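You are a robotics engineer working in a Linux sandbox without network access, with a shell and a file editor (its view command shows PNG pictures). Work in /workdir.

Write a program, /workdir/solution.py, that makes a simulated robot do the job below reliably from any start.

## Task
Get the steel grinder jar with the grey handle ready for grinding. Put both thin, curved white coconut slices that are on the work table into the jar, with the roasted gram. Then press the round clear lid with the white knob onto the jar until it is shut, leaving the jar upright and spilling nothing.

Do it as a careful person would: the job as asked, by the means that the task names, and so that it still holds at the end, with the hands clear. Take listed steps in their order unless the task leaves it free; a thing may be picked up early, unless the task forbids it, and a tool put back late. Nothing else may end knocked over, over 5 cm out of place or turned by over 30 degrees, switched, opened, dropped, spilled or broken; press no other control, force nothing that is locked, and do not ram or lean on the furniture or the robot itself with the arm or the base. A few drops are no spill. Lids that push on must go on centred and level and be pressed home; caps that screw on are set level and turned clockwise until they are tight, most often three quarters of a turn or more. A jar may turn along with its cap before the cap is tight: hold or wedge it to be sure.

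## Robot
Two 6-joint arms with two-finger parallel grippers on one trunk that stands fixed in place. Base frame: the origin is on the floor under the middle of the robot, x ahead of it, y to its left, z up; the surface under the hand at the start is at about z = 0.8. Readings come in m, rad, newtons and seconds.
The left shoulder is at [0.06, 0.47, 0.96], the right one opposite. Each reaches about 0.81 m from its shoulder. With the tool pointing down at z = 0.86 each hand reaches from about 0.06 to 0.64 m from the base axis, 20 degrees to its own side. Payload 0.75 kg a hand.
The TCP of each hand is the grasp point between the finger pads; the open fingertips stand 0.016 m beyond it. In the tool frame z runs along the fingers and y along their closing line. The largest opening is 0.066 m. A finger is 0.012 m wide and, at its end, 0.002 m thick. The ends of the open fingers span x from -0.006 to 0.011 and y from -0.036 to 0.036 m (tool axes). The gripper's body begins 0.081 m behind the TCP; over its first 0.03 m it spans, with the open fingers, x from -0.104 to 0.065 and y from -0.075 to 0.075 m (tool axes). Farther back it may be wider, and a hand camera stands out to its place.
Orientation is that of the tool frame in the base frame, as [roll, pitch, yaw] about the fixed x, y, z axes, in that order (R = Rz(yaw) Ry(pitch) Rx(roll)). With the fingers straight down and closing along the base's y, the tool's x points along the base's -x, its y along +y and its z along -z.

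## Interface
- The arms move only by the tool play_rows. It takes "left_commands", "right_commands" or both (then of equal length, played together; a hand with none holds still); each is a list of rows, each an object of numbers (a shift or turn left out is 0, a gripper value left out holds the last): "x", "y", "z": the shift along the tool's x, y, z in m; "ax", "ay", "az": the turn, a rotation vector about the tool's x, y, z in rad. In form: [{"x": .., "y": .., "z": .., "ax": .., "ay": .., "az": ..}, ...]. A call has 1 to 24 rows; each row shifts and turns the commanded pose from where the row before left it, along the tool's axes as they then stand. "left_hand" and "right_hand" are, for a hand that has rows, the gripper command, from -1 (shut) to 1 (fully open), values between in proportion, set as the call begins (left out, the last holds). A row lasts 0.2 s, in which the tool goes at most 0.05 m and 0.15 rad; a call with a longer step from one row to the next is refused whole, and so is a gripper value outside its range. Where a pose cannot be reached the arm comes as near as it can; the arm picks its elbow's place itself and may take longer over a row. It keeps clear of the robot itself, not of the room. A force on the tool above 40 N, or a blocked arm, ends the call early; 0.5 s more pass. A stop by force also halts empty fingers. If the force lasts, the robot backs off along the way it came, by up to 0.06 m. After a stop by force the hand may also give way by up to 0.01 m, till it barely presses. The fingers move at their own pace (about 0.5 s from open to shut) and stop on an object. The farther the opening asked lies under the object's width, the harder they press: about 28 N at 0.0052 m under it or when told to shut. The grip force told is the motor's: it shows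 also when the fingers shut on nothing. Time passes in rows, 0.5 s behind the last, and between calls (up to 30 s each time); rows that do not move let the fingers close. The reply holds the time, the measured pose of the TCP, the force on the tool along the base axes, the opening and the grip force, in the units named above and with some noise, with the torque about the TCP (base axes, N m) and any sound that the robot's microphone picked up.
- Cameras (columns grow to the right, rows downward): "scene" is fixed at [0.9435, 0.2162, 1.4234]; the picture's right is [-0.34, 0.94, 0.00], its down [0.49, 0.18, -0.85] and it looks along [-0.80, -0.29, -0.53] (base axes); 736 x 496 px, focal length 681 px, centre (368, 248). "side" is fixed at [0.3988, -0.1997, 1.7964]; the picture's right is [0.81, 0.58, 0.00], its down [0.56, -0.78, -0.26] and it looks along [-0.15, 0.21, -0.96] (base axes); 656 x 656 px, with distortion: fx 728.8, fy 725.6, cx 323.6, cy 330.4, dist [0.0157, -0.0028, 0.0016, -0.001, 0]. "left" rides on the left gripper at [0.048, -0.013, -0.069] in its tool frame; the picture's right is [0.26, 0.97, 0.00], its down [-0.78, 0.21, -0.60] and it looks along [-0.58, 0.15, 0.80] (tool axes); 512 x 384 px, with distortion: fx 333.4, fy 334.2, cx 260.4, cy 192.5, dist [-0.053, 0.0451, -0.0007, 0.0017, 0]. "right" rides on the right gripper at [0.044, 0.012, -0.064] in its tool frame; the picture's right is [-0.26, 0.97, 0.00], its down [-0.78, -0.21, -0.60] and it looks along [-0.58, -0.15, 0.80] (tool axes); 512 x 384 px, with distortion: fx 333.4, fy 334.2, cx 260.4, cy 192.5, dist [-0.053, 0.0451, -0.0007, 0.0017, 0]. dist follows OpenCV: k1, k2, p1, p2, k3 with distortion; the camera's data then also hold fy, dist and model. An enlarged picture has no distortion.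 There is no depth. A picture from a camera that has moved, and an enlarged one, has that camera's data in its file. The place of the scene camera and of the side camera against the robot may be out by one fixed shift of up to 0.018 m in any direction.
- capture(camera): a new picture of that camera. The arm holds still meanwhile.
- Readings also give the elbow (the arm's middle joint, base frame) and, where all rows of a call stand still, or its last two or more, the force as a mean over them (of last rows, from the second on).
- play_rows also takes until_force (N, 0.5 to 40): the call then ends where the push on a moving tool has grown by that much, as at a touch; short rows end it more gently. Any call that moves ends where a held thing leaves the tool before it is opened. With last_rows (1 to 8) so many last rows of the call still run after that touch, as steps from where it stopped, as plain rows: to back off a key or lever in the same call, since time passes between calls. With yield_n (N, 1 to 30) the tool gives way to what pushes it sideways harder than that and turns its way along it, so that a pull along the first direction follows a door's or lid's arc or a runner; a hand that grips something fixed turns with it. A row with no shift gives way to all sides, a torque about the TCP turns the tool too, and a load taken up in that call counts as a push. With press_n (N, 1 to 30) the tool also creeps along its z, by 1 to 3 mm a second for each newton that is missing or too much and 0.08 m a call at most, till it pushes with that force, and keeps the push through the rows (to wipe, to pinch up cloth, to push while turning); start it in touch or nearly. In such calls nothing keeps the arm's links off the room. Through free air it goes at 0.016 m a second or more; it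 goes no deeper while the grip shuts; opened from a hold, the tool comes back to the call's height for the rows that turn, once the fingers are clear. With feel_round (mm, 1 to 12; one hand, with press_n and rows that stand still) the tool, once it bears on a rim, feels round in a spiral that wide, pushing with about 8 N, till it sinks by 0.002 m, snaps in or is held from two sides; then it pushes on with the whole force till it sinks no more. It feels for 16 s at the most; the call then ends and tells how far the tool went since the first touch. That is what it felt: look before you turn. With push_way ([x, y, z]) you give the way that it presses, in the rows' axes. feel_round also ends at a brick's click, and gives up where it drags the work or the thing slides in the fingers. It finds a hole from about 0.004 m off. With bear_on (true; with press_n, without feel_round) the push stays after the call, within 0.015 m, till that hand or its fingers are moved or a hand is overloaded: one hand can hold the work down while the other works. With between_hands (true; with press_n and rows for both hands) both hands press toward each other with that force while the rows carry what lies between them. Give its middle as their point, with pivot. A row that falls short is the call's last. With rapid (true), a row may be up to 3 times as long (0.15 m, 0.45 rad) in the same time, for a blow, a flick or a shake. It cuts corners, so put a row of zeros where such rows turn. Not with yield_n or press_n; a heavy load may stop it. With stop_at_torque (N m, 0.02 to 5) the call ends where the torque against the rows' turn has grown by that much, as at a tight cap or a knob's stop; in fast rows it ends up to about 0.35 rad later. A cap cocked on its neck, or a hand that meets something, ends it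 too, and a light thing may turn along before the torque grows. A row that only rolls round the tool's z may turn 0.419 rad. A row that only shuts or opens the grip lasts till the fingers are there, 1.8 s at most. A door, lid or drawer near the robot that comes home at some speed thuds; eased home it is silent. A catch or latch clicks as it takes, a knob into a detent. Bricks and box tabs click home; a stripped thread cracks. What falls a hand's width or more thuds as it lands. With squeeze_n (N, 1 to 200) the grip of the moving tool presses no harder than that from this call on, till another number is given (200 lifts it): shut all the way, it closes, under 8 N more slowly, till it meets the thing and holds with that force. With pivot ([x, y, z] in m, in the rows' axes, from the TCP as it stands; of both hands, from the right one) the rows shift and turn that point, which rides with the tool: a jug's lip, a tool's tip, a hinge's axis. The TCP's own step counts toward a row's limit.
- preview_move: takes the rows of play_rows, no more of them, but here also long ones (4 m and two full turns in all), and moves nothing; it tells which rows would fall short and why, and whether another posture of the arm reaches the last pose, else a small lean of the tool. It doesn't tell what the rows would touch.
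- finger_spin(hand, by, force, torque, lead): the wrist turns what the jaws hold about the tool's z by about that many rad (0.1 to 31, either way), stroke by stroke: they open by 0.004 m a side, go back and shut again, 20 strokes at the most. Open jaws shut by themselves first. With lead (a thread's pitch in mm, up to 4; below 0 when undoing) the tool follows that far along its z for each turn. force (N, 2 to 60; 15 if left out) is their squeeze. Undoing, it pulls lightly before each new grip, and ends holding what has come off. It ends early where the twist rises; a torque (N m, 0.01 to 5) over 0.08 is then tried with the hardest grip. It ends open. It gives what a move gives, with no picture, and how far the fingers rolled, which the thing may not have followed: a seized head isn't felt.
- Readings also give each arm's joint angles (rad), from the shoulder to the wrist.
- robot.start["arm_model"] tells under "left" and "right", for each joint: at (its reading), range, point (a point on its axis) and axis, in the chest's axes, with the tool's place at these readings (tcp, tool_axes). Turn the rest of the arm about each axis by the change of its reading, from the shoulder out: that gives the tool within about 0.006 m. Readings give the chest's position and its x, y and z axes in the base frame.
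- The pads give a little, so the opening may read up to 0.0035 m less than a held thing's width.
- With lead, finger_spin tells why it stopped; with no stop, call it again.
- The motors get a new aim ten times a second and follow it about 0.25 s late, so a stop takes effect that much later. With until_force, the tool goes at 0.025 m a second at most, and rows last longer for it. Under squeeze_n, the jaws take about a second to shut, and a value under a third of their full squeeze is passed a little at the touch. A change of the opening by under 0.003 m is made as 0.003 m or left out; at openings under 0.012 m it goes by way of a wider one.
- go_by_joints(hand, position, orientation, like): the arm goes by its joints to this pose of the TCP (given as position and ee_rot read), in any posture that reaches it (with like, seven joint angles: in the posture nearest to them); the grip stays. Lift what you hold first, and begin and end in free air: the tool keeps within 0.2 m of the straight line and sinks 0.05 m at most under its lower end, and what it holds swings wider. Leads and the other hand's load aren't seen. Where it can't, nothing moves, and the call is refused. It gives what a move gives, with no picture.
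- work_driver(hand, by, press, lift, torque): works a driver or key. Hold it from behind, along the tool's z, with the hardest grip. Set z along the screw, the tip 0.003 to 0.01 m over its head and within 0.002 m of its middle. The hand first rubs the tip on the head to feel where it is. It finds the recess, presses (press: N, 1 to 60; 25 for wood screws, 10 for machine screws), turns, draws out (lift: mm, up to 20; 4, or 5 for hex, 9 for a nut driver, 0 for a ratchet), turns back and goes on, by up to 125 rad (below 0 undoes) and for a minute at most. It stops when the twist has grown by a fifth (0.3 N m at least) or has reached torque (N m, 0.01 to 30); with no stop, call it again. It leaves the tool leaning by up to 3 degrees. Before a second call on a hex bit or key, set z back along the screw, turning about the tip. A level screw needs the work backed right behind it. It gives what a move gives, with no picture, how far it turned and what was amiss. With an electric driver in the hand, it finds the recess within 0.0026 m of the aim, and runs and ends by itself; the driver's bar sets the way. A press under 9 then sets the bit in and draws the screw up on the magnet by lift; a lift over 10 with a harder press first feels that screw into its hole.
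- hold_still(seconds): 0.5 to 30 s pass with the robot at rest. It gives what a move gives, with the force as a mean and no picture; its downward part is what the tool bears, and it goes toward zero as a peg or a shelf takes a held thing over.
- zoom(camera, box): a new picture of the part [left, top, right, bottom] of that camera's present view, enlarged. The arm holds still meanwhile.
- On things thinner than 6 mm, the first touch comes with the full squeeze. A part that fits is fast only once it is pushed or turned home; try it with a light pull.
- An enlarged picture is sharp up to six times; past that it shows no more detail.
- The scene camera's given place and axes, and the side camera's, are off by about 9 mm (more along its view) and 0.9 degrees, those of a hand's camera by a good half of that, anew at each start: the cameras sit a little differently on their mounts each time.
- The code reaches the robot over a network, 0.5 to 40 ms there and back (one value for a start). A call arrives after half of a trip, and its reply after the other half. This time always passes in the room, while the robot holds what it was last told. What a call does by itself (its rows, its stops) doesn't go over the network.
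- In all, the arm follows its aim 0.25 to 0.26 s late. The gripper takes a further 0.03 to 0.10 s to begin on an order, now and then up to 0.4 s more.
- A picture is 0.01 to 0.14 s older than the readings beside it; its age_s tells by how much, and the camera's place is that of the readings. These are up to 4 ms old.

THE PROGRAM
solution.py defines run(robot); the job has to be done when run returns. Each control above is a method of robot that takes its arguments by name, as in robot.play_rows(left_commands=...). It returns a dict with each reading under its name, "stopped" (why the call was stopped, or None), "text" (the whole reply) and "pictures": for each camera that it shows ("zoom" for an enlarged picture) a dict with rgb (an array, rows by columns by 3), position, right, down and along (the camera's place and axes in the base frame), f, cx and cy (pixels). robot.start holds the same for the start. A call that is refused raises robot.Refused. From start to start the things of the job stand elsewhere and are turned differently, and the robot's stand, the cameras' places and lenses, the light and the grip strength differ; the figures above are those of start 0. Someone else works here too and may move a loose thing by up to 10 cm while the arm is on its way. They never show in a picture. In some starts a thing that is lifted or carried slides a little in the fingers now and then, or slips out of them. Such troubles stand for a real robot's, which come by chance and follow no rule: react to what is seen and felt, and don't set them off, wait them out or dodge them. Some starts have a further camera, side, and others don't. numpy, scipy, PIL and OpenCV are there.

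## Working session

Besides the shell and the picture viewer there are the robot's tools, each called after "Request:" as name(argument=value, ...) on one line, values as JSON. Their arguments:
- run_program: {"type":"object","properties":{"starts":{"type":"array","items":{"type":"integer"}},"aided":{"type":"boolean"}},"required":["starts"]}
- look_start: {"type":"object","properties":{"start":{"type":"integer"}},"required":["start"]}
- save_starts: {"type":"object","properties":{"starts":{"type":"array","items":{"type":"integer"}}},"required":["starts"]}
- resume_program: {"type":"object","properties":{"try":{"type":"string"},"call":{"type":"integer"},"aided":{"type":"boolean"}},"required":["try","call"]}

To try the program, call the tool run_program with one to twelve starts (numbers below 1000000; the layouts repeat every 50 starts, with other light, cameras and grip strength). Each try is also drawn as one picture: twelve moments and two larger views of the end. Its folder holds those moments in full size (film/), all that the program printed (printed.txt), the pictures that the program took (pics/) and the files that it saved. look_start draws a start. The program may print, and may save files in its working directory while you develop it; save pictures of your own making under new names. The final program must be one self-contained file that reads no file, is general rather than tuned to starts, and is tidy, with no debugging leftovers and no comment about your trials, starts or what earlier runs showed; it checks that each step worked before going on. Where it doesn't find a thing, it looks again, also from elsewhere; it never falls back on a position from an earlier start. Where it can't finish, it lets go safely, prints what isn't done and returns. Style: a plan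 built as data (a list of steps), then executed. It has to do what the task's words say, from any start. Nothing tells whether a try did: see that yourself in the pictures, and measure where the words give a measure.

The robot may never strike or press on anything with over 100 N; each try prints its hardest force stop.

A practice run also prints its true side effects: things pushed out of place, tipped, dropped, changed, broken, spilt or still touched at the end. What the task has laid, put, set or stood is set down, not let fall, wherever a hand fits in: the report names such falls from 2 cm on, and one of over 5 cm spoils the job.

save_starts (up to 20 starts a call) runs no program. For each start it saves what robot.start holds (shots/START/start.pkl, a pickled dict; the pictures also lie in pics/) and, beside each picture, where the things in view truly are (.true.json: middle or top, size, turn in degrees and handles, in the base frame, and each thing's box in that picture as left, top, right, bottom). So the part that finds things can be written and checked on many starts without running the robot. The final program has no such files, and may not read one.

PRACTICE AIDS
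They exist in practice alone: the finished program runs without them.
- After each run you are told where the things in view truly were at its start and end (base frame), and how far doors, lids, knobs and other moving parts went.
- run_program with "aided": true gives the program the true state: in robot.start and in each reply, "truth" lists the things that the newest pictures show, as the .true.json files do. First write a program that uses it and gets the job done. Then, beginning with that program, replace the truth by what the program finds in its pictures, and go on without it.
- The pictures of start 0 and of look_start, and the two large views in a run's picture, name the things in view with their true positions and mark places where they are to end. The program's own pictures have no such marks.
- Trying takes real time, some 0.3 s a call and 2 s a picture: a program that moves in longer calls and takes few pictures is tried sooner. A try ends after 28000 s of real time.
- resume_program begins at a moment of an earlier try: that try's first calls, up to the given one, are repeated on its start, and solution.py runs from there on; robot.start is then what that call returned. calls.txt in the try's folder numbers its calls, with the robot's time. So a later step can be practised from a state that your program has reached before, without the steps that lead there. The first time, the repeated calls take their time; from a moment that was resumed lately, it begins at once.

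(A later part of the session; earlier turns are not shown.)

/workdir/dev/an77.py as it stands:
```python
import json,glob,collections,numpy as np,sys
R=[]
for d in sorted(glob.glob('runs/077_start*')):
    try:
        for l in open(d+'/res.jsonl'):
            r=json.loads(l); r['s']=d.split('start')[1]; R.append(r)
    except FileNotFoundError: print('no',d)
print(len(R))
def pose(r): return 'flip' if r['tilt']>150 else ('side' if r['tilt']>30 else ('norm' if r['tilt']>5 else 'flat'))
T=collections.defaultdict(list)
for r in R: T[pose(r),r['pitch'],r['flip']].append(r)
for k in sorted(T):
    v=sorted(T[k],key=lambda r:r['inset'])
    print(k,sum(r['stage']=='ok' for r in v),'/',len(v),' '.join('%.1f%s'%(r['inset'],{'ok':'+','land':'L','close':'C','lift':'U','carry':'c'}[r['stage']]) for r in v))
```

```bash
cd /workdir && cat >> dev/an77.py <<'E'
print()
for r in R:
    if pose(r)=='flip' and r['pitch']==0 or (pose(r)=='norm' and r['pitch']==0 and r['stage']!='ok'):
        print(r['s'],pose(r),r['flip'],'in %.1f'%r['inset'],r['stage'],'R %.1f L %.1f W %.1f'%(r['R']*1e3,r['L']*1e3,r['W']*1e3),'met %.1f'%(r['met']*1e3),(np.array(r['off'])*1e3).round(1),'fz',r['fz'],'w',r.get('w'),'g',r.get('g'),'dt %.1f'%r.get('dt',0),'dz %.1f'%(r.get('dz',0)*1e3),r.get('tilt1'),r.get('w2'),r.get('tilt2'))
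E
python3 dev/an77.py | tail -n +14; grep -h "stopped" runs/077_start*/log.txt | head
```

```text
16 flip 0 in -0.2 ok R 19.0 L 47.7 W 8.9 met -0.6 [  0.1   0.1   0.5  -0.4  -2.6 -20.6] fz 4.18 w 0.0418 g 6.0 dt 4.0 dz -0.5 172 0.0418 173
16 flip 0 in 2.4 ok R 19.0 L 48.2 W 8.7 met -0.4 [-0.3  0.5  0.2 -1.9 -2.2 -2.1] fz 5.03 w 0.042 g 5.7 dt 3.3 dz -0.3 173 0.0418 173
16 flip 0 in 1.2 ok R 18.8 L 48.5 W 8.8 met -0.2 [-0.3  1.1  0.  -6.7 -0.4  3.8] fz 4.31 w 0.0418 g 5.9 dt 3.7 dz -0.2 173 0.0418 173
16 flip 180 in 0.1 ok R 19.3 L 48.3 W 8.9 met -0.6 [ 0.4 -0.8  0.5  1.3 -0.1 -4.3] fz 4.12 w 0.0422 g 6.6 dt 3.4 dz -0.5 173 0.0418 173
16 flip 180 in 3.5 ok R 18.8 L 48.5 W 8.7 met -0.6 [ 0.2 -0.6  0.4  0.   5.5 -0.5] fz 6.21 w 0.0425 g 6.5 dt 4.7 dz -0.5 173 0.042 173
16 flip 0 in 4.8 ok R 18.9 L 48.0 W 8.8 met -0.2 [-0.9  0.6  0.1 -3.7 -2.   6.1] fz 3.37 w 0.0376 g 6.3 dt 3.1 dz -0.2 172 0.0374 172
16 flip 0 in 6.1 ok R 18.8 L 47.8 W 8.9 met -0.4 [ 0.1  0.7  0.2 -1.5 -2.8  1.9] fz 4.46 w 0.0387 g 6.1 dt 3.7 dz -0.2 172 0.0385 173
16 flip 180 in 5.7 close R 19.0 L 48.1 W 8.8 met -0.9 [-0.1 -0.3  0.7  0.9  2.   6.2] fz 3.85 w 0.0297 g 0.0 dt 3.5 dz -0.8 172 None None
16 flip 180 in 1.3 close R 18.7 L 48.9 W 8.8 met -0.0 [-0.7  1.3  0.  -8.9  0.4 -3.9] fz 15.24 w 0.0601 g 6.2 dt 6.8 dz -0.3 172 None None
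2 flip 180 in 0.9 ok R 18.5 L 47.8 W 8.6 met -0.2 [-0.8  0.1  0.2  0.  -5.5 -2.9] fz 4.2 w 0.042 g 4.6 dt 3.4 dz -0.4 172 0.042 172
2 flip 0 in 5.6 close R 19.1 L 48.0 W 8.8 met -1.0 [ 0.1 -0.7  1.   4.6 -1.2  2. ] fz 3.67 w 0.0294 g 0.5 dt 4.0 dz -0.9 172 None None
2 flip 180 in 5.2 ok R 18.7 L 47.4 W 8.5 met -0.5 [ -2.8   0.3   0.3   1.6 -13.6  -9.8] fz 3.87 w 0.042 g 5.0 dt 3.1 dz -0.4 173 0.042 173
2 flip 0 in 0.5 close R 18.7 L 47.4 W 8.7 met -0.8 [ 1.9  1.9  0.8 -7.5  9.4  6.6] fz 4.27 w 0.0306 g 1.0 dt 4.2 dz -0.9 172 None None
2 flip 180 in 1.7 ok R 18.8 L 48.5 W 8.7 met -0.6 [ 0.2 -1.2  0.6  6.5  2.  -2.7] fz 4.73 w 0.042 g 6.0 dt 3.0 dz -0.7 173 0.042 172
2 flip 0 in 5.1 ok R 19.2 L 48.4 W 8.9 met -0.8 [-0.4  1.2  0.7 -4.6 -1.6  6.2] fz 4.74 w 0.0426 g 5.0 dt 3.2 dz -0.7 173 0.0414 173
2 norm 180 in 0.2 close R 17.9 L 46.5 W 6.8 met -1.1 [ 0.1 -1.   1.1  1.6  4.7 10.3] fz 3.82 w 0.0303 g 0.0 dt 4.3 dz -0.8 8 None None
21 flip 0 in 3.2 ok R 18.6 L 47.9 W 8.7 met -1.4 [-0.9  0.4  1.4 -0.2 -8.6  0.7] fz 3.23 w 0.0425 g 5.1 dt 3.1 dz -1.2 173 0.0415 173
21 flip 0 in 5.3 ok R 18.7 L 47.2 W 8.6 met -1.6 [-0.5  0.   1.6 -1.7 -7.6  1. ] fz 6.86 w 0.0422 g 5.3 dt 3.3 dz -1.6 172 0.0422 173
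21 flip 0 in 1.1 ok R 18.5 L 47.1 W 8.7 met -1.8 [-0.3  0.5  1.7  4.  -1.9  6.8] fz 4.75 w 0.0422 g 6.7 dt 3.3 dz -1.7 174 0.0422 174
21 flip 0 in 0.3 ok R 18.7 L 47.8 W 8.8 met -1.6 [ 0.6 -0.4  1.6  4.   1.8 -0.9] fz 3.59 w 0.0422 g 5.5 dt 2.9 dz -1.4 172 0.0422 172
21 flip 180 in 1.5 ok R 18.9 L 47.2 W 8.8 met -1.6 [ 2.8  1.6  1.2 -8.3 10.9 -2.6] fz 4.57 w 0.0422 g 6.2 dt 3.3 dz -1.5 172 0.0422 172
21 flip 180 in 5.2 ok R 18.7 L 47.1 W 8.7 met -1.3 [  0.6   2.7   1.1 -10.   -0.2   0.6] fz 4.06 w 0.0418 g 6.7 dt 3.7 dz -1.1 172 0.0415 172
21 flip 0 in 3.5 ok R 18.7 L 46.9 W 8.5 met -1.3 [ 0.   0.5  1.2 -1.6  1.3 -0.9] fz 3.65 w 0.0415 g 6.3 dt 3.5 dz -1.0 173 0.0415 173
21 flip 180 in 2.2 close R 19.0 L 46.9 W 8.7 met -1.7 [ 0.4 -0.2  1.5  2.3 -2.2 -4.1] fz 4.67 w 0.0309 g 1.0 dt 4.1 dz -1.5 172 None None
21 flip 180 in 4.9 ok R 19.0 L 47.0 W 8.9 met -1.7 [-0.3 -0.8  1.7  5.9 -1.3  1.4] fz 6.72 w 0.0415 g 7.0 dt 2.9 dz -1.7 172 0.0415 172
21 flip 180 in 4.2 ok R 18.7 L 47.9 W 8.6 met -1.2 [ 0.  -0.2  1.1  1.5 -2.3  2.2] fz 4.4 w 0.0425 g 4.9 dt 3.5 dz -1.1 175 0.0425 175
24 flip 180 in 3.3 ok R 19.3 L 48.9 W 9.0 met -0.9 [ 0.4  0.5  0.8  0.6 -1.  -5.9] fz 5.44 w 0.0421 g 6.4 dt 3.5 dz -0.8 172 0.0417 173
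24 flip 180 in 5.0 ok R 18.9 L 48.0 W 8.9 met -0.7 [ 0.7  0.   0.5 -2.   3.7 -0.4] fz 4.19 w 0.0421 g 6.7 dt 3.5 dz -0.7 173 0.0417 173
24 flip 0 in -0.5 close R 18.8 L 48.2 W 8.8 met -0.6 [1.1 0.7 0.6 2.9 2.1 0.5] fz 4.08 w 0.0296 g 0.9 dt 4.3 dz -0.7 172 None None
24 flip 180 in -0.1 ok R 18.9 L 48.7 W 8.8 met -0.8 [-0.1  0.3  0.8 -0.2  1.4  1.6] fz 4.88 w 0.0421 g 6.2 dt 4.4 dz -0.7 173 0.0417 173
24 flip 180 in 0.3 ok R 19.0 L 48.5 W 9.0 met -0.5 [ 0.2  0.8  0.3 -6.4 -1.4  3.6] fz 3.44 w 0.0417 g 6.1 dt 3.1 dz -0.4 173 0.0417 173
24 flip 0 in 0.2 ok R 18.8 L 48.9 W 8.8 met -0.5 [-0.2 -0.7  0.4  6.5 -4.  -2.3] fz 6.61 w 0.0425 g 6.5 dt 5.5 dz -0.5 172 0.0417 172
24 flip 0 in 3.0 ok R 19.1 L 48.7 W 9.1 met -1.1 [ -0.4  -0.3   1.1   0.8   1.4 -25.2] fz 6.93 w 0.0421 g 6.0 dt 3.9 dz -0.9 172 0.0417 172
24 flip 180 in 5.8 close R 18.9 L 48.1 W 9.1 met -0.7 [ 1.8  1.9  0.3 -5.1  8.3 -4.4] fz 6.38 w 0.0523 g 3.5 dt 6.4 dz -0.8 172 None None
28 flip 0 in 0.8 close R 19.0 L 48.3 W 9.1 met -1.1 [ 3.4 -0.4  0.9  7.   8.5 -8.2] fz 5.19 w 0.0312 g 1.5 dt 4.3 dz -1.1 172 None None
28 flip 0 in 4.6 close R 18.7 L 48.5 W 8.8 met -1.4 [ 1.   1.   1.2 -5.1  3.1 -5.1] fz 7.62 w 0.049 g 5.0 dt 6.3 dz -1.3 172 None None
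28 flip 180 in 4.0 ok R 19.1 L 47.7 W 9.0 met -1.0 [ 0.6 -1.4  1.   7.7  7.6  5.1] fz 5.1 w 0.0418 g 6.3 dt 3.4 dz -0.8 173 0.0418 172
28 flip 180 in 5.6 ok R 19.0 L 48.6 W 8.7 met -0.8 [-0.8  0.1  0.5  4.5 -0.8 11.5] fz 3.94 w 0.0418 g 7.6 dt 3.3 dz -0.7 173 0.0418 173
28 flip 180 in 1.2 ok R 18.8 L 47.9 W 8.8 met -1.3 [ 0.2 -0.5  1.3  2.2  3.2 -2.4] fz 3.7 w 0.0422 g 5.7 dt 3.2 dz -1.3 172 0.0418 172
28 flip 0 in 0.5 ok R 19.2 L 48.6 W 9.1 met -0.7 [ 0.2 -0.4  0.6  2.6  5.8 -0.2] fz 6.56 w 0.0429 g 6.6 dt 6.9 dz -1.0 172 0.0426 172
37 flip 0 in 1.2 close R 18.8 L 48.1 W 8.5 met -0.8 [ 2.3 -2.6  0.2 12.1  6.2 -6. ] fz 4.92 w None g None dt 0.0 dz 0.0 None None None
37 flip 0 in 4.7 close R 19.0 L 47.3 W 8.5 met -0.6 [ 0.1 -0.6  0.2  1.8  2.3 -2.3] fz 6.99 w 0.0633 g 6.2 dt 6.3 dz -0.7 172 None None
37 flip 180 in 0.5 close R 19.1 L 47.3 W 8.5 met -0.5 [ -2.8   2.9  -0.3 -10.9 -16.4   2.1] fz 4.9 w 0.0296 g 0.2 dt 3.8 dz -0.2 172 None None
37 flip 180 in 1.7 ok R 18.8 L 47.7 W 8.5 met -1.3 [ 0.1  1.   0.9  0.3 -2.5 -6.9] fz 5.66 w 0.0425 g 6.2 dt 5.8 dz -1.1 172 0.0418 172
37 flip 180 in 3.1 ok R 19.0 L 47.9 W 8.5 met -1.7 [-0.8 -0.8  1.7  5.4  1.9  2.9] fz 6.68 w 0.0425 g 6.4 dt 3.7 dz -1.8 174 0.0418 173
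37 flip 0 in 2.8 ok R 18.9 L 47.3 W 8.5 met -0.8 [-0.6  0.8  0.5 -3.5 -4.7 10.5] fz 4.05 w 0.0429 g 6.1 dt 3.7 dz -0.6 172 0.0418 172
44 norm 180 in -0.4 close R 18.7 L 46.5 W 6.7 met -0.4 [-0.3  0.2  0.2 -1.8 -1.6  0.2] fz 6.95 w 0.0312 g 3.9 dt 6.1 dz -0.4 8 None None
 182.8 #84      r [ 362.9 -277.5  817.2] F [2.7 2.8 4.4] w 0.0649 g 0.1 stopped in row 3 (right hand): the force on the tool passed its limit at 40 N (the readings are from after the stop); the commanded pose is now the measured one 
 182.8 #84 !! lower the right arm was stopped in row 3 (right hand): the force on the tool passed its limit at 40 N (the readings are from after the stop); the commanded pose is now the measured one
 182.8 #84 !! touch_down the right arm was stopped in row 3 (right hand): the force on the tool passed its limit at 40 N (the readings are from after the stop); the commanded pose is now the measured one
 686.7 #422      r [ 347.8 -262.7  821.6] F [4.7 2.9 2.1] w 0.0299 g 0.0 stopped in row 3 (right hand): the held thing left the tool; the commanded pose is now the measured one 
 686.7 #422 !! lift the right arm was stopped in row 3 (right hand): the held thing left the tool; the commanded pose is now the measured one
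 375.2 #212      r [ 305.5 -136.5  822.8] F [-1.4 -0.8  0.6] w 0.0324 g 0.1 stopped in row 5 (right hand): the held thing left the tool; the commanded pose is now the measured one 
 375.2 #212 !! lift the right arm was stopped in row 5 (right hand): the held thing left the tool; the commanded pose is now the measured one
1329.3 #812      r [ 362.1 -289.5  826.6] F [4.6 3.  1.1] w 0.0315 g 0.1 stopped in row 5 (right hand): the held thing left the tool; the commanded pose is now the measured one 
1329.3 #812 !! lift the right arm was stopped in row 5 (right hand): the held thing left the tool; the commanded pose is now the measured one
 328.0 #177      r [ 356.5 -240.4  825.5] F [ 0.6 -1.5  0.7] w 0.0304 g 0.0 stopped in row 5 (right hand): the held thing left the tool; the commanded pose is now the measured one 
```

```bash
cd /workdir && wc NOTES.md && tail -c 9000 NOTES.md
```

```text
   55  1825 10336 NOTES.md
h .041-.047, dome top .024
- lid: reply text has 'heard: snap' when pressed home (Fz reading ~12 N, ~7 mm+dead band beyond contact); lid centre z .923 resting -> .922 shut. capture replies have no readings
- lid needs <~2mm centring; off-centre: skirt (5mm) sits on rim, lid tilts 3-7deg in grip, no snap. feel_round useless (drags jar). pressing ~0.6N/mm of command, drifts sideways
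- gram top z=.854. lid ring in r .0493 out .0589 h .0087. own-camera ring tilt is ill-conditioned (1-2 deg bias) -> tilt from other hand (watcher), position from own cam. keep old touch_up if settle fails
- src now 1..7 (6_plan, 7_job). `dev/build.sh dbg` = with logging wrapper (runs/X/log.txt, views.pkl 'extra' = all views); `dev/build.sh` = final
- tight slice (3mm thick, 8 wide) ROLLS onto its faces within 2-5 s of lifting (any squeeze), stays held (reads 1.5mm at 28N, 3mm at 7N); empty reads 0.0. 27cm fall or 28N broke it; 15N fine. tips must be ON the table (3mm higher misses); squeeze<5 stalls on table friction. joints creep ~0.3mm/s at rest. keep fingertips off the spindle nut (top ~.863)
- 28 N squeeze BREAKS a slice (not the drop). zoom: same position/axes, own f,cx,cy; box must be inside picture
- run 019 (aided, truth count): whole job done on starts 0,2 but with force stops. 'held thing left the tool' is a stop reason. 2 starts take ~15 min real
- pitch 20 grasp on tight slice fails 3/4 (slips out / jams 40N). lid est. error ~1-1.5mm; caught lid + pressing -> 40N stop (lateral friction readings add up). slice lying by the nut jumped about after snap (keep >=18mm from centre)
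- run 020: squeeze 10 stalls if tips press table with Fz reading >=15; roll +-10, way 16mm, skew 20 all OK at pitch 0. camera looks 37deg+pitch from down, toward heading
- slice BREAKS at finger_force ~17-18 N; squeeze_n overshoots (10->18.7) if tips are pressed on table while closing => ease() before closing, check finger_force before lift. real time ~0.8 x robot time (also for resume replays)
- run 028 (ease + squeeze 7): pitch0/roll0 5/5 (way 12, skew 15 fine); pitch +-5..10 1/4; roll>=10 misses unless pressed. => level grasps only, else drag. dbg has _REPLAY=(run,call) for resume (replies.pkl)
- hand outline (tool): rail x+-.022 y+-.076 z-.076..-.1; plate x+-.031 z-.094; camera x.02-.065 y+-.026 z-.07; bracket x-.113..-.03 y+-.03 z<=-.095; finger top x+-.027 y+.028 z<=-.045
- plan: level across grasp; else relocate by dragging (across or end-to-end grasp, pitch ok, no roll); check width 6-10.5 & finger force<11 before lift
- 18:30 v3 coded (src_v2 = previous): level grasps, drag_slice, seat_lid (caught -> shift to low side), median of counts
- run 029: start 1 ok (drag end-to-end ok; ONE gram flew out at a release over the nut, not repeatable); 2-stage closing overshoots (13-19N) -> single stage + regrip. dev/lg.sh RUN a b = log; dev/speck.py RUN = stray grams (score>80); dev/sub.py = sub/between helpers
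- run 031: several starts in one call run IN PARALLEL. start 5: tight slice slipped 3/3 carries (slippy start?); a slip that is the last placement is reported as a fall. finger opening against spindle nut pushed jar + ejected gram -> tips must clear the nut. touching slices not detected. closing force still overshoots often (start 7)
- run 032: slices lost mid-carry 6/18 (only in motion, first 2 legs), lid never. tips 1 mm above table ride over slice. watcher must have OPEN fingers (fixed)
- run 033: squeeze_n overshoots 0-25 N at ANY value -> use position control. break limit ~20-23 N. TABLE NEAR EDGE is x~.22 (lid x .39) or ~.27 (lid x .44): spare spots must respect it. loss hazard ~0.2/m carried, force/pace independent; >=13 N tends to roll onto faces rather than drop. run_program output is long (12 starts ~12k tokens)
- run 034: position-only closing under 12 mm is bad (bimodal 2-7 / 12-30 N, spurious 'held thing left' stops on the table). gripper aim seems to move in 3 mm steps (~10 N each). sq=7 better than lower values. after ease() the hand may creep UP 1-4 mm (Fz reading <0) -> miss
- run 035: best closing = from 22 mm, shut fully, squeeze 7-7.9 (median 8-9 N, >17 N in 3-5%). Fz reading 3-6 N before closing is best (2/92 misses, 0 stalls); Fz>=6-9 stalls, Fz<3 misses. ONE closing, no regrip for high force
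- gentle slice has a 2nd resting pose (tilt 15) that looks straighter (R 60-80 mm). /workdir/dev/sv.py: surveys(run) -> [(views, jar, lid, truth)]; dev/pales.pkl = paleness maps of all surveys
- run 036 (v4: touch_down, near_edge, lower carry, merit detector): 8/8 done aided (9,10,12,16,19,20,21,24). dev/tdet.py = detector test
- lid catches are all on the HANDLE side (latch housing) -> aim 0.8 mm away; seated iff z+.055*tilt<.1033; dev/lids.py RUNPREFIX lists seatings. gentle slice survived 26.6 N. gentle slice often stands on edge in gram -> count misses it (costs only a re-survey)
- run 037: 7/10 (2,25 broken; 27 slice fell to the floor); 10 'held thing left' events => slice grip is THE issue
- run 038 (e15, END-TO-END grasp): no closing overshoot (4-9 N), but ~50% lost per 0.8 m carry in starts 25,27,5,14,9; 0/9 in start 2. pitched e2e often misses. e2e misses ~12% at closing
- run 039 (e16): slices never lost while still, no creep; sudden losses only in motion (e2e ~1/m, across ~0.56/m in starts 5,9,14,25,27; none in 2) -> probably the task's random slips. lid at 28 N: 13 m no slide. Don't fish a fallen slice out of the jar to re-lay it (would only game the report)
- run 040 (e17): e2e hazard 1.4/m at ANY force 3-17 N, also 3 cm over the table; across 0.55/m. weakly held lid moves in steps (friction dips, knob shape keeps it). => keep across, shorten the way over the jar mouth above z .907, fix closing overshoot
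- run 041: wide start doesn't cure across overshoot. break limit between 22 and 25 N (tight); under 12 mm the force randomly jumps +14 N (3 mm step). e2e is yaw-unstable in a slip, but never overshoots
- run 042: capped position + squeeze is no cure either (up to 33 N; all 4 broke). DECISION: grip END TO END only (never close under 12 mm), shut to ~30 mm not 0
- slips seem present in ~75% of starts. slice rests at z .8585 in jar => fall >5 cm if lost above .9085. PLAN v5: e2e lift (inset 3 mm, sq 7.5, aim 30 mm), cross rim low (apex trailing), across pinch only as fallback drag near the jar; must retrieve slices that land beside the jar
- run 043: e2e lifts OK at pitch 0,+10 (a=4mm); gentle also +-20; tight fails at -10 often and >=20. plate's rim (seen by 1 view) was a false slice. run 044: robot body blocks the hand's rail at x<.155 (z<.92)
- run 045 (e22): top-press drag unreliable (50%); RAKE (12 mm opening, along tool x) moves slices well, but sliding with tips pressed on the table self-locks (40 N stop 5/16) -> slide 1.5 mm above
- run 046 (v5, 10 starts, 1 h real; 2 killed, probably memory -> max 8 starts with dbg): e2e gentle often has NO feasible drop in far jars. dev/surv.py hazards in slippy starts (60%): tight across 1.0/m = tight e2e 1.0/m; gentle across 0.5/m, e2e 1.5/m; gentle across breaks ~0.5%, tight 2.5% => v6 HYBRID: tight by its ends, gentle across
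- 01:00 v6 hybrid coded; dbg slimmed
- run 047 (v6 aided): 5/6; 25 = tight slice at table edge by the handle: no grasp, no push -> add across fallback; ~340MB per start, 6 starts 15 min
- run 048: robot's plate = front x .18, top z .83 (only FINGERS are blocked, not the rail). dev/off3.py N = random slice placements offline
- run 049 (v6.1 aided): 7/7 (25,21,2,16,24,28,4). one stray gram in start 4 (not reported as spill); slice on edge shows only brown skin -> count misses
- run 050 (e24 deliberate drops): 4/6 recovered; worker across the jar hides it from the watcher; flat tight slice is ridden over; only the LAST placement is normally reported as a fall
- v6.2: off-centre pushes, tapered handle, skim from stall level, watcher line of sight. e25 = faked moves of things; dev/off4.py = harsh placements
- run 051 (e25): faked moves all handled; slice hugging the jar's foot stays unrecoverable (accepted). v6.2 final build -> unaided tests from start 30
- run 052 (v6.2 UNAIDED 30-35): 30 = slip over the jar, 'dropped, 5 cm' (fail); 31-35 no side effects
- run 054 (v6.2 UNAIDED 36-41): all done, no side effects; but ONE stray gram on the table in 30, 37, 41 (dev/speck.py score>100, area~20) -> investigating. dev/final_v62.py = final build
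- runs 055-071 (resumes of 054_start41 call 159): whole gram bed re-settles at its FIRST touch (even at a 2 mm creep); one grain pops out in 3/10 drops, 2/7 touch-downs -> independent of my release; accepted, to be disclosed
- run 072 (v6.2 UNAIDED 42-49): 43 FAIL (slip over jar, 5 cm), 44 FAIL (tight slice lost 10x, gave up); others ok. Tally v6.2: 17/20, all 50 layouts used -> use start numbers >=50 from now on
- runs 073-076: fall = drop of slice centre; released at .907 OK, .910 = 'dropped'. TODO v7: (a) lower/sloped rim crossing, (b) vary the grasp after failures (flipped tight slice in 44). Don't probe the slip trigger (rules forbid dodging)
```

```bash
cd /workdir && cat dev/src/5_detect.py | sed -n 1,60p; grep -n "class Arc" -A48 dev/src/5_detect.py; cat dev/surv.py | head -50; cat dev/off4.py
```

```text
# ---------------------------------------------------------------------------- finding things

def whiteness(rgb):
    return np.log(rgb[..., 1] + rgb[..., 2] + 20)


def blueness(rgb):
    return np.log((rgb[..., 2] + 12) / (rgb[..., 0] + 12))


@dataclass(frozen=True)
class Band:
    """A level ring on a round thing that stands out from what lies on both sides of it."""
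    radius: float
    height: float       # over the thing's foot
    width: float
    shade: object       # what it has more of than its surroundings
    contrast: float     # the least that counts


JAR_RIM = Band(0.0565, 0.1022, 0.004, blueness, 0.08)
LID_RING = Band(0.0541, 0.0087, 0.0096, whiteness, 0.12)


def search_band(views, band, grid, foot=TABLE):
    """The best place on the grid for a band's middle, and the share of its edges that show there."""
    pad = int((band.radius + band.width) / grid.step) + 2
    wide = Grid(tuple(np.add(grid.box, np.array([-1, -1, 1, 1]) * pad * grid.step)), grid.step)
    votes = np.zeros((3,) + wide.size[::-1], np.float32)
    for view in views:
        rgb, seen = view.from_above(wide, foot + band.height)
        shade = cv2.GaussianBlur(band.shade(rgb), (0, 0), 0.7)
        slope = np.array(np.gradient(shade)[::-1])
        votes[:2] += seen * slope / (np.hypot(*slope) + band.contrast / 5)
        votes[2] += seen
    offsets = np.stack(np.meshgrid(*[np.arange(-pad, pad + 1) * grid.step] * 2))
    radii = np.hypot(*offsets) + 1e-9
    inner, outer = (np.exp(-((radii - band.radius - side * band.width / 2) / grid.step) ** 2) for side in (-1, 1))
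    total = (inner + outer).sum()
    agree = sum(cv2.filter2D(votes[axis], -1, (inner - outer) * offsets[axis] / radii / total) for axis in (0, 1))
    shown = cv2.filter2D(votes[2], -1, (inner + outer) / total)
    score = (agree / np.maximum(shown + 0.1, min(0.5 * len(views), 1.5)))[pad:-pad, pad:-pad]
    best = np.unravel_index(score.argmax(), score.shape)
    return grid.xy(best[::-1]), float(score[best])


def trace_band(view, band, pose, span):
    """The rays to the middle line of a band, looked for within `span` of where `pose` puts it."""
    step = 0.0002
    half = round(band.width / 2 / step)
    flank = min(half, 10)
    reach = round(span / step) + half + flank
    outward = direction(np.linspace(0, 2 * np.pi, 180, endpoint=False))
    radii = band.radius + step * np.arange(-reach, reach + 1)
    pixels = view.pixels(place(pose, outward[:, None] * radii[:, None] + UP * band.height)).astype(np.float32)
    shade = band.shade(cv2.remap(cv2.GaussianBlur(view.rgb, (0, 0), 0.7), pixels, None, cv2.INTER_LINEAR))
    clear = cv2.remap(view.clear, pixels, None, cv2.INTER_NEAREST).all(1)
    shade = ndimage.uniform_filter1d(shade, 3, 0, mode="wrap")
    rise = ndimage.correlate1d(shade, np.r_[-np.ones(flank), 0, np.ones(flank)] / flank, 1)
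    up, down = rise[:, flank:-flank - 2 * half], -rise[:, flank + 2 * half:-flank]
import re,glob,numpy as np,collections,sys
pat=re.compile(r'\s*(\S+) #(\d+)\s+([lr]) \[([^\]]*)\] F \[([^\]]*)\] w (\S+) g (\S+)(.*)')
def carries(f):
    st={}; out=[]
    for l in open(f):
        m=pat.match(l)
        if not m: continue
        t,n,a,p,F,w,g,rest=m.groups(); p=np.array(p.split(),float)/1e3; w=float(w); g=float(g); t=float(t)
        s=st.get(a)
        held=(0.002<w<0.012 or 0.036<w<0.054) and g>2.2
        if s is None:
            if held and p[2]<0.822: st[a]=dict(n=int(n),p=p,d=0,w=w,t=t,T=0,steps=[],zmax=0,g=g,tl=t)
            continue
        d=np.linalg.norm(p-s['p'])
        if 'held thing left' in rest:
            if s['d']+d>0.005: out.append(dict(s,d=s['d']+d*0.8,lost=1,n1=int(n),z=p[2],dl=d))
            st[a]=None
        elif not held:
            if s['d']>0.01: out.append(dict(s,lost=0,n1=int(n)))
            st[a]=None
        else: s['d']+=d; s['p']=p; s['zmax']=max(s['zmax'],p[2])
    return out
if __name__=='__main__':
    A=collections.defaultdict(list)
    for f in sorted(glob.glob('runs/0*/log.txt')):
        r=f.split('/')[1]
        if int(r[:3]) not in (31,32,36,37,38,39,40,43,46) and int(r[:3])<47: continue
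        for c in carries(f):
            mode=('aT' if c['w']+c['g']/12e3>0.0088 else 'aG') if c['w']<0.02 else 'eT' if c['w']<0.046 else 'eG'
            A[int(r.split('start')[1])].append((mode,c['d'],c['lost'],r[:3],c['n']))
    for s in sorted(A): print(s,' '.join('%s%.2f%s'%(m,d,'X' if l else '') for m,d,l,_,_ in A[s] if d>0.06 or l))
    slippy=[s for s in A if any(l and d>0.03 for m,d,l,_,_ in A[s])]
    print('slippy',sorted(slippy))
    edges=[0,0.02,0.06,0.12,0.2,0.3,0.45,0.7,1.2,3]
    for modes in (('aT',),('aG',),('eT',),('eG',)):
        C=[(d,l) for s in slippy for m,d,l,_,_ in A[s] if m in modes]
        print(modes,len(C),' '.join('%d/%.1f'%(sum(l and a<=d<b for d,l in C),sum(np.clip(d-a,0,b-a) for d,l in C)) for a,b in zip(edges,edges[1:])))
exec(open('dev/off.py').read().split("def work")[0])
def case(k):
    if k==0:
        job,g=mkjob(23); f=np.radians(0)
    rnd=np.random.default_rng(k+1000)
    while True:
        i=int(rnd.integers(30)); job,g=mkjob(i)
        if job is None: continue
        t=g('coconut slice')[0]; out=job.gateway(job.arms[1],np.array(t['centre']))
        tight=rnd.random()<0.66
        a=np.arctan2(out[1],out[0])+rnd.normal()*0.7
        r=rnd.uniform(0.068,0.095) if k%2 else rnd.uniform(0.09,0.2)
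        arc=mkarc(job.jar[:3,3]+r*direction(a),rnd.uniform(0,6.28),tight)
        cl=clearance(arc.outline,job.jar,job.lid)
        if cl>0.0 and arc.line.mean(0)[0]>job.table.near_edge+.003 and (k%2 or cl<0.015 or arc.line.mean(0)[0]<job.table.near_edge+.025): return job,arc,i,r
def work(k):
    job,arc,i,r=case(k); t0=time.time()
    c=chain(job,arc)
    return k,i,r,arc.tight,round(arc.line.mean(0)[0]-job.table.near_edge,3),round(time.time()-t0),c
if __name__=='__main__':
    cv2.setNumThreads(1)
    with Pool(2) as p: R=p.map(work,range(int(sys.argv[1])),1)
    for k,i,r,t,e,dt,c in sorted(R,key=lambda x:x[2]):
        if 'NONE' in c or 'LOOP' in c or len(sys.argv)>2: print(k,i,'r%.0f'%(r*1e3),'T' if t else 'G',e,dt,'s',c[:130])
    import collections
    print(collections.Counter((c.count('PUSH'),'NONE' in c or 'LOOP' in c) for *_,c in R), max(x[5] for x in R))
```

```bash
cd /workdir
sed -n 95,297p dev/src/5_detect.py; cat dev/off.py
```

```text
def find_standing(views, band, grid, foot=TABLE, free=2):
    centre, score = search_band(views, band, grid, foot)
    return fit_band(views, band, frame(position=[*centre, foot]), free) if score > 0.2 else None


def cylinder(*sections):
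    """Corner points round the z axis, from (radius, height) pairs."""
    outward = direction(np.linspace(0, 2 * np.pi, 24, endpoint=False))
    return np.vstack([outward * radius + UP * height for radius, height in sections])


def box(xs, ys, zs):
    return np.array([(x, y, z) for x in xs for y in ys for z in zs])


GRAM = TABLE + 0.054        # the top of the gram in the jar
SPINDLE = TABLE + 0.063     # the top of the spindle in its middle
JAR_TOP = 0.104             # over the jar's foot
SEAT = 0.0995               # of the lid's foot over the jar's, before it is pressed home
JAR_BODY = cylinder((0.066, 0.0), (0.066, 0.014), (0.059, JAR_TOP))
JAR_HANDLE = np.vstack([box((0.05, reach), (-0.014, 0.014), [z]) for reach, z in ((0.106, 0.0), (0.122, 0.113))])
LID_BODY = cylinder((0.06, 0.0), (0.06, 0.01), (0.016, 0.047))


def find_jar(views, grid):
    """The pose of the jar's foot, with x toward its handle, or None."""
    jar = find_standing(views, JAR_RIM, grid)
    if jar is None:
        return None
    angles = np.radians(np.arange(0, 360, 2))
    top = direction(angles)[:, None] * np.linspace(0.066, 0.1, 12)[:, None] + jar[:3, 3] + UP * 0.111
    pale, count = np.zeros(len(angles)), np.zeros(len(angles))
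    for view in views:
        pixels = view.pixels(top).astype(np.float32)
        clear = cv2.remap(view.clear, pixels, None, cv2.INTER_NEAREST)
        rgb = cv2.remap(view.rgb, pixels, None, cv2.INTER_LINEAR)
        table = view.rgb[view.clear > 0]
        grey = np.minimum(blueness(rgb) - np.median(blueness(table)), whiteness(rgb) - np.median(whiteness(table)))
        pale += (np.clip(grey, -0.1, 0.2) * clear).mean(1)
        count += clear.mean(1)
    pale = ndimage.gaussian_filter1d(pale / (count + 0.2), 2, mode="wrap")
    return frame(turn(UP * angles[pale.argmax()]), jar[:3, 3])


def paleness(views, grid, hidden):
    """How much paler than its surroundings each place of the table is, where two views or more show it.

    Views with glare on a place count less.
    """
    total, weights, count = np.zeros((3,) + grid.size[::-1])
    for view in views:
        clear = view.clear
        for body in hidden:
            clear = clear & view.without(body, 0.006)
        rgb, seen = view.from_above(grid, TABLE + 0.004, clear)
        if seen.any():
            shade = cv2.GaussianBlur(whiteness(rgb), (0, 0), 0.0008 / grid.step)
            shade = np.where(seen, shade, masked_blur(shade, seen, 0.008 / grid.step))
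            coarse = cv2.resize(shade, None, fx=grid.step / 0.003, fy=grid.step / 0.003, interpolation=cv2.INTER_AREA)
            around = cv2.resize(ndimage.median_filter(coarse, 13), grid.size)
            weight = seen * np.exp(-3 * (around - np.median(around[seen])).clip(-0.5, 1.5))
            total, weights, count = total + weight * (shade - around), weights + weight, count + seen
    return (count > 1) * total / np.maximum(weights, 1e-6)


@dataclass
class Slice:
    """A coconut slice on the table, as an arc."""
    centre: np.ndarray
    radius: float
    facing: float       # the angle from the arc's centre to its middle
    length: float
    width: float
    merit: float

    @classmethod
    def through(cls, spots, merit):
        """The arc that fits these spots best."""
        mean = spots.mean(0)
        along, across = np.linalg.svd(spots - mean, full_matrices=False)[2]
        bend = np.polyfit((spots - mean) @ along, (spots - mean) @ across, 2)[0]

        def misses(centre):
            radii = np.linalg.norm(spots - centre, axis=1)
            return radii - radii.mean()

        centre = least_squares(misses, mean + 0.03 * np.sign(bend) * across, x_scale=0.01, max_nfev=30).x
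        arms = (spots - centre) @ [1, 1j]
        facing, radius = np.angle(arms.mean()), np.abs(arms).mean()
        angles = np.angle(arms * np.exp(-1j * facing))
        length, width = np.sqrt(12) * radius * angles.std(), np.sqrt(12) * np.abs(arms).std()
        return cls(centre, radius, facing, length, width, merit)

    def at(self, way):
        """The point so far along the arc from its middle."""
        return np.r_[self.centre, TABLE] + self.radius * direction(self.facing + way / self.radius)

    @property
    def shaped(self):
        return 0.012 < self.radius < 0.1 and 0.036 < self.length < 0.064 and 0.004 < self.width < 0.012

    @property
    def tight(self):
        return self.radius < 0.027

    @property
    def middle(self):
        return self.at(0.0)

    @property
    def line(self):
        return np.array([self.at(way) for way in np.linspace(-0.5, 0.5, 13) * self.length])

    @property
    def outline(self):
        """Points along both of its edges."""
        outward = (self.line - np.r_[self.centre, TABLE]) / self.radius
        return np.vstack([self.line + side * 0.004 * outward for side in (-1, 1)])


def blobs(mask, grid, least, most):
    """The connected parts of a mask whose area lies between these limits."""
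    count, labels, stats, _ = cv2.connectedComponentsWithStats(
        cv2.morphologyEx(mask.astype(np.uint8), cv2.MORPH_OPEN, np.ones((3, 3))))
    return [np.nonzero(labels == label) for label in range(1, count)
            if least < stats[label, cv2.CC_STAT_AREA] * grid.step ** 2 < most]


def two_arcs(spots, merit):
    """The two arcs that best fit the spots of two slices which touch or cross."""
    bearings = np.angle((spots - spots.mean(0)) @ [1, 1j])
    least, best = np.inf, []
    for angle, fold in product(np.linspace(0, np.pi, 6, endpoint=False), (1, 2)):
        first = np.sin(fold * bearings + angle) > 0
        for _ in range(6):
            if not 0.2 < first.mean() < 0.8:
                break
            arcs = [Slice.through(spots[part], merit) for part in (first, ~first)]
            distances = np.array([cKDTree(arc.line[:, :2]).query(spots)[0] for arc in arcs])
            first = distances[0] < distances[1]
            if all(arc.shaped for arc in arcs) and (miss := np.mean(distances.min(0) ** 2)) < least:
                least, best = miss, arcs
    return best


def merit_of(pale, blob, level, step):
    """How clearly a blob that is paler than `level` stands out, ends sharply and has calm surroundings."""
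    own = np.zeros(pale.shape, bool)
    own[blob] = True
    distance, to_others = (cv2.distanceTransform((~mask).astype(np.uint8), cv2.DIST_L2, 3) * step
                           for mask in (own, (pale > level) & ~ndimage.binary_dilation(own)))
    unrest = np.median(np.abs(pale[(distance > 0.005) & (distance < 0.018)]))
    runs_on = np.percentile(np.where(to_others > 0.002, pale, 0)[(distance > 0.003) & (distance < 0.005)], 97)
    return float(np.median(pale[blob]) - 3 * unrest - runs_on / 2)


def find_slices(pale, grid, both):
    """The pale, thin, curved things in a map of paleness, the likeliest first.

    If `both` slices are looked for and none lies by itself, a blob may be the two together.
    """
    found, heaps = [], []
    for level in (0.35, 0.25, 0.5):
        for blob in blobs(pale > level, grid, 200e-6, 1100e-6):
            spots, merit = grid.xy(np.transpose(blob[::-1])), merit_of(pale, blob, level, grid.step)
            arc, area = Slice.through(spots, merit), len(spots) * grid.step ** 2
            if merit > 0.17 and all(apart(arc.middle, old.middle) > 0.008 for old in found):
                if arc.shaped and area > 0.75 * arc.length * arc.width:
                    found.append(arc)
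                elif area > 480e-6:
                    heaps.append((spots, merit))
    if both and heaps and not found:
        found = two_arcs(*max(heaps, key=lambda heap: heap[1]))
    return sorted(found, key=lambda arc: -arc.merit)


def shows_slice(view, arc):
    """Whether a picture from close by still shows something pale where a slice was."""
    pixels = view.pixels(arc.line[2:-2] + UP * 0.004).astype(np.float32)
    clear = cv2.remap(view.clear, pixels[None], None, cv2.INTER_NEAREST)[0] > 0
    shade = whiteness(cv2.remap(view.rgb, pixels[None], None, cv2.INTER_LINEAR))[0]
    table = np.percentile(whiteness(view.rgb[view.clear > 0]), 30)
    return not clear.any() or np.percentile(shade[clear], 25) > table + 0.25


def slices_in_jar(view, jar):
    """How many slices lie on the gram; neither their flesh nor their skin is as yellow as that."""
    grid = Grid.around(jar[:2, 3], 0.056, 0.0005)
    rgb, seen = view.from_above(grid, GRAM + 0.004)
    offsets = grid.points() - jar[:2, 3]
    radii = np.linalg.norm(offsets, axis=-1)
    seen &= (radii < 0.048) & (radii > 0.009)
    shade = cv2.GaussianBlur(np.log((rgb[..., 2] + 12) / (rgb[..., 1] + 12)), (0, 0), 1.5)
    slope = least_squares(lambda plane: (shade - offsets @ plane[:2] - plane[2])[seen][::7], np.zeros(3),
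                          loss="soft_l1", f_scale=0.05).x
    shade = np.where(seen, shade - offsets @ slope[:2] - slope[2], 0).astype(np.float32)
    bars = np.zeros_like(shade)
    for angle in np.linspace(0, np.pi, 16, endpoint=False):
        end = np.round(14 * direction(angle)[:2]).astype(int)
        bar = cv2.line(np.zeros((33, 33), np.uint8), (16 - end).tolist(), (16 + end).tolist(), 1, 3)
        bars = np.maximum(bars, cv2.morphologyEx(shade, cv2.MORPH_OPEN, bar))
    return sum(1 + (len(part[0]) * grid.step ** 2 > 560e-6) for part in blobs(bars > 0.075, grid, 60e-6, 1.0))
exec(open('dev/vl.py').read())
from mont import load
import time,types
from multiprocessing import Pool
class R: pass
def mkjob(i):
    r=R(); r.start=load(i); job=Job(r); T=truth(i)
    g=lambda n:[t for t in T if t['name']==n]
    if not (g('jar spindle') and g('grinder jar') and g('grinder jar lid')): return None,None
    c=np.array(g('jar spindle')[0]['centre']); h=np.array(g('grinder jar')[0]['handles'][0])
    job.jar=frame(turn(UP*np.arctan2(*(h-c)[1::-1])),[*c[:2],TABLE]); job.lid=frame(position=[*g('grinder jar lid')[0]['centre'][:2],TABLE])
    job.table=types.SimpleNamespace(near_edge=0.215 if job.lid[0,3]<0.415 else 0.265)
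    return job,g
def mkarc(c,f,tight):
    R0,L,sag=(0.0185,0.047,0.007) if tight else (0.039,0.056,0.005)
    m=np.array(c[:2])+sag*direction(f)[:2]
    return Slice(m-R0*direction(f)[:2],R0,f,L,0.008,0.7)
class Stop(Exception): pass
def chain(job,arc,depth=0):
    """text of the multi-stage plan"""
    if depth>3: return 'LOOP'
    arm,gr=job.choose_grasp(end_grasps(arc) if arc.tight else cross_grasps(arc))
    if arm is None:
        arm,p=job.choose_push(arc)
        if arm:
            sh=(p.way[-1]-p.pose)[:2,3]; sh=sh*(1-0.02/np.linalg.norm(sh))
            return 'PUSH %s p%d r%d %s > '%(arm.name[0],round(np.degrees(p.pitch)),round(np.degrees(np.arcsin(p.pose[2,1]))),(sh*1e3).round())+chain(job,replace(arc,centre=arc.centre+sh),depth+1)
        arm,gr=job.choose_grasp(cross_grasps(arc))
        if arm is None: return 'NONE %s'%arc.middle.round(3)
    ld=gr.load; out=job.gateway(arm,gr.pose[:3,3])
    d=cheapest(arm,job.drops(arm,gr),job.jar,job.lid)
    if d is None:
        def stop(arm,pose): raise Stop(pose)
        job.carry=stop; arm.load=ld; arm.joints=arm.joints_for(gr.pose); job.other(arm).park=lambda:None
        try: job.set_down(arm)
        except Stop as e:
            arm.load=None; M=shifted(e.args[0],-UP*0.025)@np.linalg.inv(gr.pose)
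            new=replace(arc,centre=place(M,np.r_[arc.centre,TABLE])[:2],facing=arc.facing+np.arctan2(M[1,0],M[0,0]))
            return '%s HANDOVER %s > '%(arm.name[0],new.middle[:2].round(2))+chain(job,new,depth+1)
        except Trouble: return 'NOSPOT'
    w=way_in(job.jar,d.pose,ld,out); top=place(d.way[0],FINGERTIP)-job.jar[:3,3]
    way = np.linspace(gr.pose[:3, 3], d.way[0][:3, 3], 20) * [1, 1, 0] + UP * (TABLE + 0.05)
    return '%s%s p%d>p%d r%d h%.0f in%.0f az%d d%.0f %s c%.0f'%(('T' if ld.width>.02 else 'TX') if arc.tight else 'G',arm.name[0],np.degrees(gr.pitch),round(np.degrees(d.pitch)),round(np.degrees(np.arcsin(d.pose[2,1]))),1e3*(place(d.pose,ld.points)[:,2].mean()+0.003-0.8585),
       1e3*apart(place(w[0],FINGERTIP),job.jar[:3,3]),np.degrees(np.arctan2(top[1],top[0])),1e3*apart(arc.middle,top+job.jar[:3,3]),'low' if clearance(way,job.jar,job.lid)>0.025+np.linalg.norm(ld.points[:,:2],axis=1).max() else 'HIGH',d.cost)
def work(i):
    job,g=mkjob(i)
    if job is None: return '%d missing'%i
    out=[]; t0=time.time()
    for t in g('coconut slice'):
        out.append(chain(job,mkarc(t['centre'],np.radians(t['yaw'])+np.pi/2,t['size'][0]<0.047)))
    return '%d jar %s h%d e%.3f | '%(i,job.jar[:2,3].round(2),np.degrees(np.arctan2(job.jar[1,0],job.jar[0,0])),job.table.near_edge)+' | '.join(out)+' %.0fs'%(time.time()-t0)
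if __name__=='__main__':
    cv2.setNumThreads(1)
    with Pool(2) as p:
        for l in p.imap(work,[int(a) for a in sys.argv[1:]] or range(30)): print(l,flush=True)
```

```bash
cd /workdir && cat dev/sub.py && cat dev/vl.py | head -20 && cat dev/build.sh && grep -n "headroom" dev/src/*.py
```

```text
def sub(f,a,b):
    f='/workdir/dev/src/'+f if '/' not in f else f
    s=open(f).read(); assert s.count(a)==1,(f,a[:70],s.count(a)); open(f,'w').write(s.replace(a,b))
def between(f,a,b,new):
    f='/workdir/dev/src/'+f if '/' not in f else f
    s=open(f).read(); i=s.index(a); j=s.index(b,i); open(f,'w').write(s[:i]+new+s[j:])
import sys,glob,pickle; sys.path.insert(0,'/workdir/dev')
src=''.join(open(f).read() for f in sorted(glob.glob('/workdir/dev/src/*.py')))
exec(compile(src,'src','exec'))
from mont import grid as mgrid, save, truth
np.set_printoptions(linewidth=200,suppress=True,precision=4)
def mk(d):
    v=View.__new__(View); v.__dict__.update(d); v.rgb=v.rgb.astype('f4'); return v
def loadv(run):
    D=pickle.load(open(f'/workdir/runs/{run}/views.pkl','rb'))
    return [mk(d) for d in D['survey']],[mk(d) for d in D['extra']],D['truth']
def u8(a): return np.ascontiguousarray(np.clip(a,0,255).astype('u1'))
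def draw(im,v,pts,col=(255,0,0),sc=1):
    for u in v.pixels(pts):
        if abs(u).max()<5000: cv2.circle(im,tuple(np.round((u+0.5)*sc-0.5).astype(int).tolist()),0,col,-1)
def circ(c,r,z,n=120): return direction(np.linspace(0,2*np.pi,n,endpoint=False))*r+[c[0],c[1],z]
#!/bin/bash
# no arg: final; "dbg": with logging wrapper; further args: more files appended
cd /workdir; cat dev/src/*.py > solution.py; for f in "$@"; do cat dev/$f.py >> solution.py; done; python3 -c "import ast;ast.parse(open('solution.py').read())"
dev/src/6_plan.py:26:    headroom: float = 0.0   # of the fingertips over the jar's rim, as it may swing down between them
dev/src/6_plan.py:111:                 place(pose, fingertips(load.width))[:, 2].min() - load.headroom)
dev/src/6_plan.py:144:        dipped = shifted(inside, -UP * (load.headroom + 0.004))
```

```bash
cd /workdir && python3 - <<'E'
import json,glob,numpy as np
R=[json.loads(l) for f in glob.glob('runs/077_start*/res.jsonl') for l in open(f)]
for name,sel in (('norm',lambda r:5<r['tilt']<30),('flip',lambda r:r['tilt']>150)):
    v=[r for r in R if sel(r) and r['stage']=='ok' and r['pitch']==0]
    h=np.array([r['hang'] for r in v])*1e3+16
    print(name,len(v),'centre over tips',h.mean().round(1),h.std().round(1),np.sort(h).round(0)); print(sorted(r['tilt2'] for r in v))
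E
cat dev/poses2.py | head -40
```

```text
norm 35 centre over tips 3.8 0.5 [3. 3. 3. 3. 3. 3. 3. 4. 4. 4. 4. 4. 4. 4. 4. 4. 4. 4. 4. 4. 4. 4. 4. 4.
 4. 4. 4. 4. 4. 4. 4. 4. 5. 5. 5.]
[5, 6, 7, 7, 7, 7, 7, 7, 7, 7, 7, 7, 7, 7, 7, 7, 7, 7, 7, 7, 7, 7, 7, 7, 7, 7, 8, 8, 8, 8, 8, 8, 8, 8, 8]
flip 33 centre over tips 2.4 0.6 [1. 1. 1. 2. 2. 2. 2. 2. 2. 2. 2. 2. 2. 2. 2. 2. 2. 2. 2. 2. 3. 3. 3. 3.
 3. 3. 3. 3. 3. 3. 3. 3. 4.]
[172, 172, 172, 172, 172, 172, 172, 172, 172, 172, 172, 172, 172, 172, 173, 173, 173, 173, 173, 173, 173, 173, 173, 173, 173, 173, 173, 173, 173, 173, 173, 174, 175]
import re,glob,numpy as np,collections,sys
from surv import pat
tr=re.compile(r'truth coconut slice(0.0\d*) \[([^\]]*)\] (\S+) (\S+)')
P=collections.Counter(); G=[]; fly=[]
for f in sorted(glob.glob('runs/0*/log.txt')):
    r=f.split('/')[1]
    if int(r[:3])<46: continue
    L=open(f).read().split('\n'); c={}; hand={}; pk=None
    for i,l in enumerate(L):
        if m:=tr.search(l): c['T' if float(m[1])<.048 else 'G']=(np.array(m[2].split(),float),int(m[3]))
        if m:=pat.match(l):
            p=np.array(m[4].split(),float)/1e3; prev=hand.get(m[3]); hand[m[3]]=p; cur=p
            if 'held thing left' in l and prev is not None and p[2]>.84:
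                for l2 in L[i+1:i+40]:
                    if 'look' in l2: break
                    if m2:=tr.search(l2): q=np.array(m2[2].split(),float); k=float(m2[1])<.048
                    else: continue
                d=(p-prev)[:2]; n=np.linalg.norm(d); u=d/max(n,1e-6); o=(q-p)[:2]
                if k: fly.append('%s z%d leg%d along%d aside%d->z%d'%(r,p[2]*1e3,n*1e3,o@u*1e3,(u[0]*o[1]-u[1]*o[0])*1e3,q[2]*1e3))
        if ' pick ' in l and 'open' in l: pk=re.search(r'open (\S+).*pitch (\S+)',l).groups()
        if ' carried' in l and pk and int(r[:3])>46:
            a=re.search(r'pitch (\S+) roll (\S+)',l).groups()
            if float(l.split('[')[1].split(']')[0].split()[2])>90:
                P[pk[0],pk[1],a]+=1
                if pk[0]=='0.022': G.append((round((c['G'][0][2]-cur[2])*1e3,1),c['G'][1],a))
for k in sorted(P): print(k,P[k])
print(sorted(G)); print('\n'.join(fly))
```

```bash
cd /workdir && PYTHONPATH=dev python3 dev/poses2.py | head -30
```

```text
('0.022', '0', ('0', '-10')) 3
('0.022', '0', ('0', '-20')) 2
('0.022', '0', ('0', '0')) 6
('0.022', '0', ('0', '10')) 3
('0.022', '0', ('0', '20')) 7
('0.022', '0', ('10', '-10')) 1
('0.022', '0', ('10', '0')) 2
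('0.022', '0', ('19', '20')) 2
('0.022', '0', ('20', '10')) 1
('0.022', '0', ('28', '20')) 1
('0.022', '0', ('29', '-10')) 3
('0.022', '0', ('29', '10')) 4
('0.066', '0', ('0', '0')) 6
('0.066', '0', ('10', '0')) 6
('0.066', '0', ('20', '0')) 8
('0.066', '0', ('30', '0')) 8
('0.066', '10', ('10', '0')) 3
('0.066', '10', ('20', '0')) 1
[(np.float64(-15.0), 169, ('10', '-10')), (np.float64(-14.2), 9, ('20', '10')), (np.float64(-13.0), 155, ('0', '20')), (np.float64(-13.0), 167, ('0', '20')), (np.float64(-12.4), 33, ('0', '10')), (np.float64(-12.3), 11, ('0', '0')), (np.float64(-12.2), 155, ('10', '0')), (np.float64(-12.1), 34, ('0', '0')), (np.float64(-12.1), 163, ('0', '-10')), (np.float64(-12.0), 27, ('0', '-20')), (np.float64(-11.9), 34, ('0', '0')), (np.float64(-11.7), 40, ('0', '10')), (np.float64(-11.5), 21, ('0', '-10')), (np.float64(-11.3), 38, ('19', '20')), (np.float64(-11.2), 9, ('0', '0')), (np.float64(-11.1), 32, ('19', '20')), (np.float64(-10.9), 12, ('0', '0')), (np.float64(-10.5), 23, ('29', '-10')), (np.float64(-10.4), 31, ('10', '0')), (np.float64(-10.4), 141, ('0', '20')), (np.float64(-10.3), 159, ('0', '20')), (np.float64(-10.0), 29, ('0', '10')), (np.float64(-9.9), 12, ('0', '-10')), (np.float64(-9.6), 40, ('28', '20')), (np.float64(-9.6), 42, ('29', '-10')), (np.float64(-9.6), 142, ('29', '-10')), (np.float64(-9.3), 16, ('0', '20')), (np.float64(-9.2), 21, ('0', '20')), (np.float64(-9.2), 26, ('29', '10')), (np.float64(-9.1), 14, ('0', '20')), (np.float64(-9.0), 17, ('0', '-20')), (np.float64(-8.8), 10, ('0', '0')), (np.float64(-8.7), 28, ('29', '10')), (np.float64(-8.6), 26, ('29', '10')), (np.float64(-8.6), 29, ('29', '10'))]
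046_start4 z916 leg3 along33 aside75->z803
046_start4 z857 leg49 along-15 aside7->z801
046_start4 z852 leg100 along-5 aside-3->z803
046_start5 z938 leg59 along-124 aside12->z803
046_start5 z853 leg20 along8 aside13->z803
046_start5 z862 leg39 along27 aside-34->z801
046_start5 z927 leg72 along-13 aside-15->z801
050_start23 z931 leg29 along59 aside114->z801
050_start26 z882 leg3 along10 aside0->z803
050_start26 z859 leg5 along-19 aside-7->z803
051_start26 z927 leg0 along-92 aside-30->z801
```

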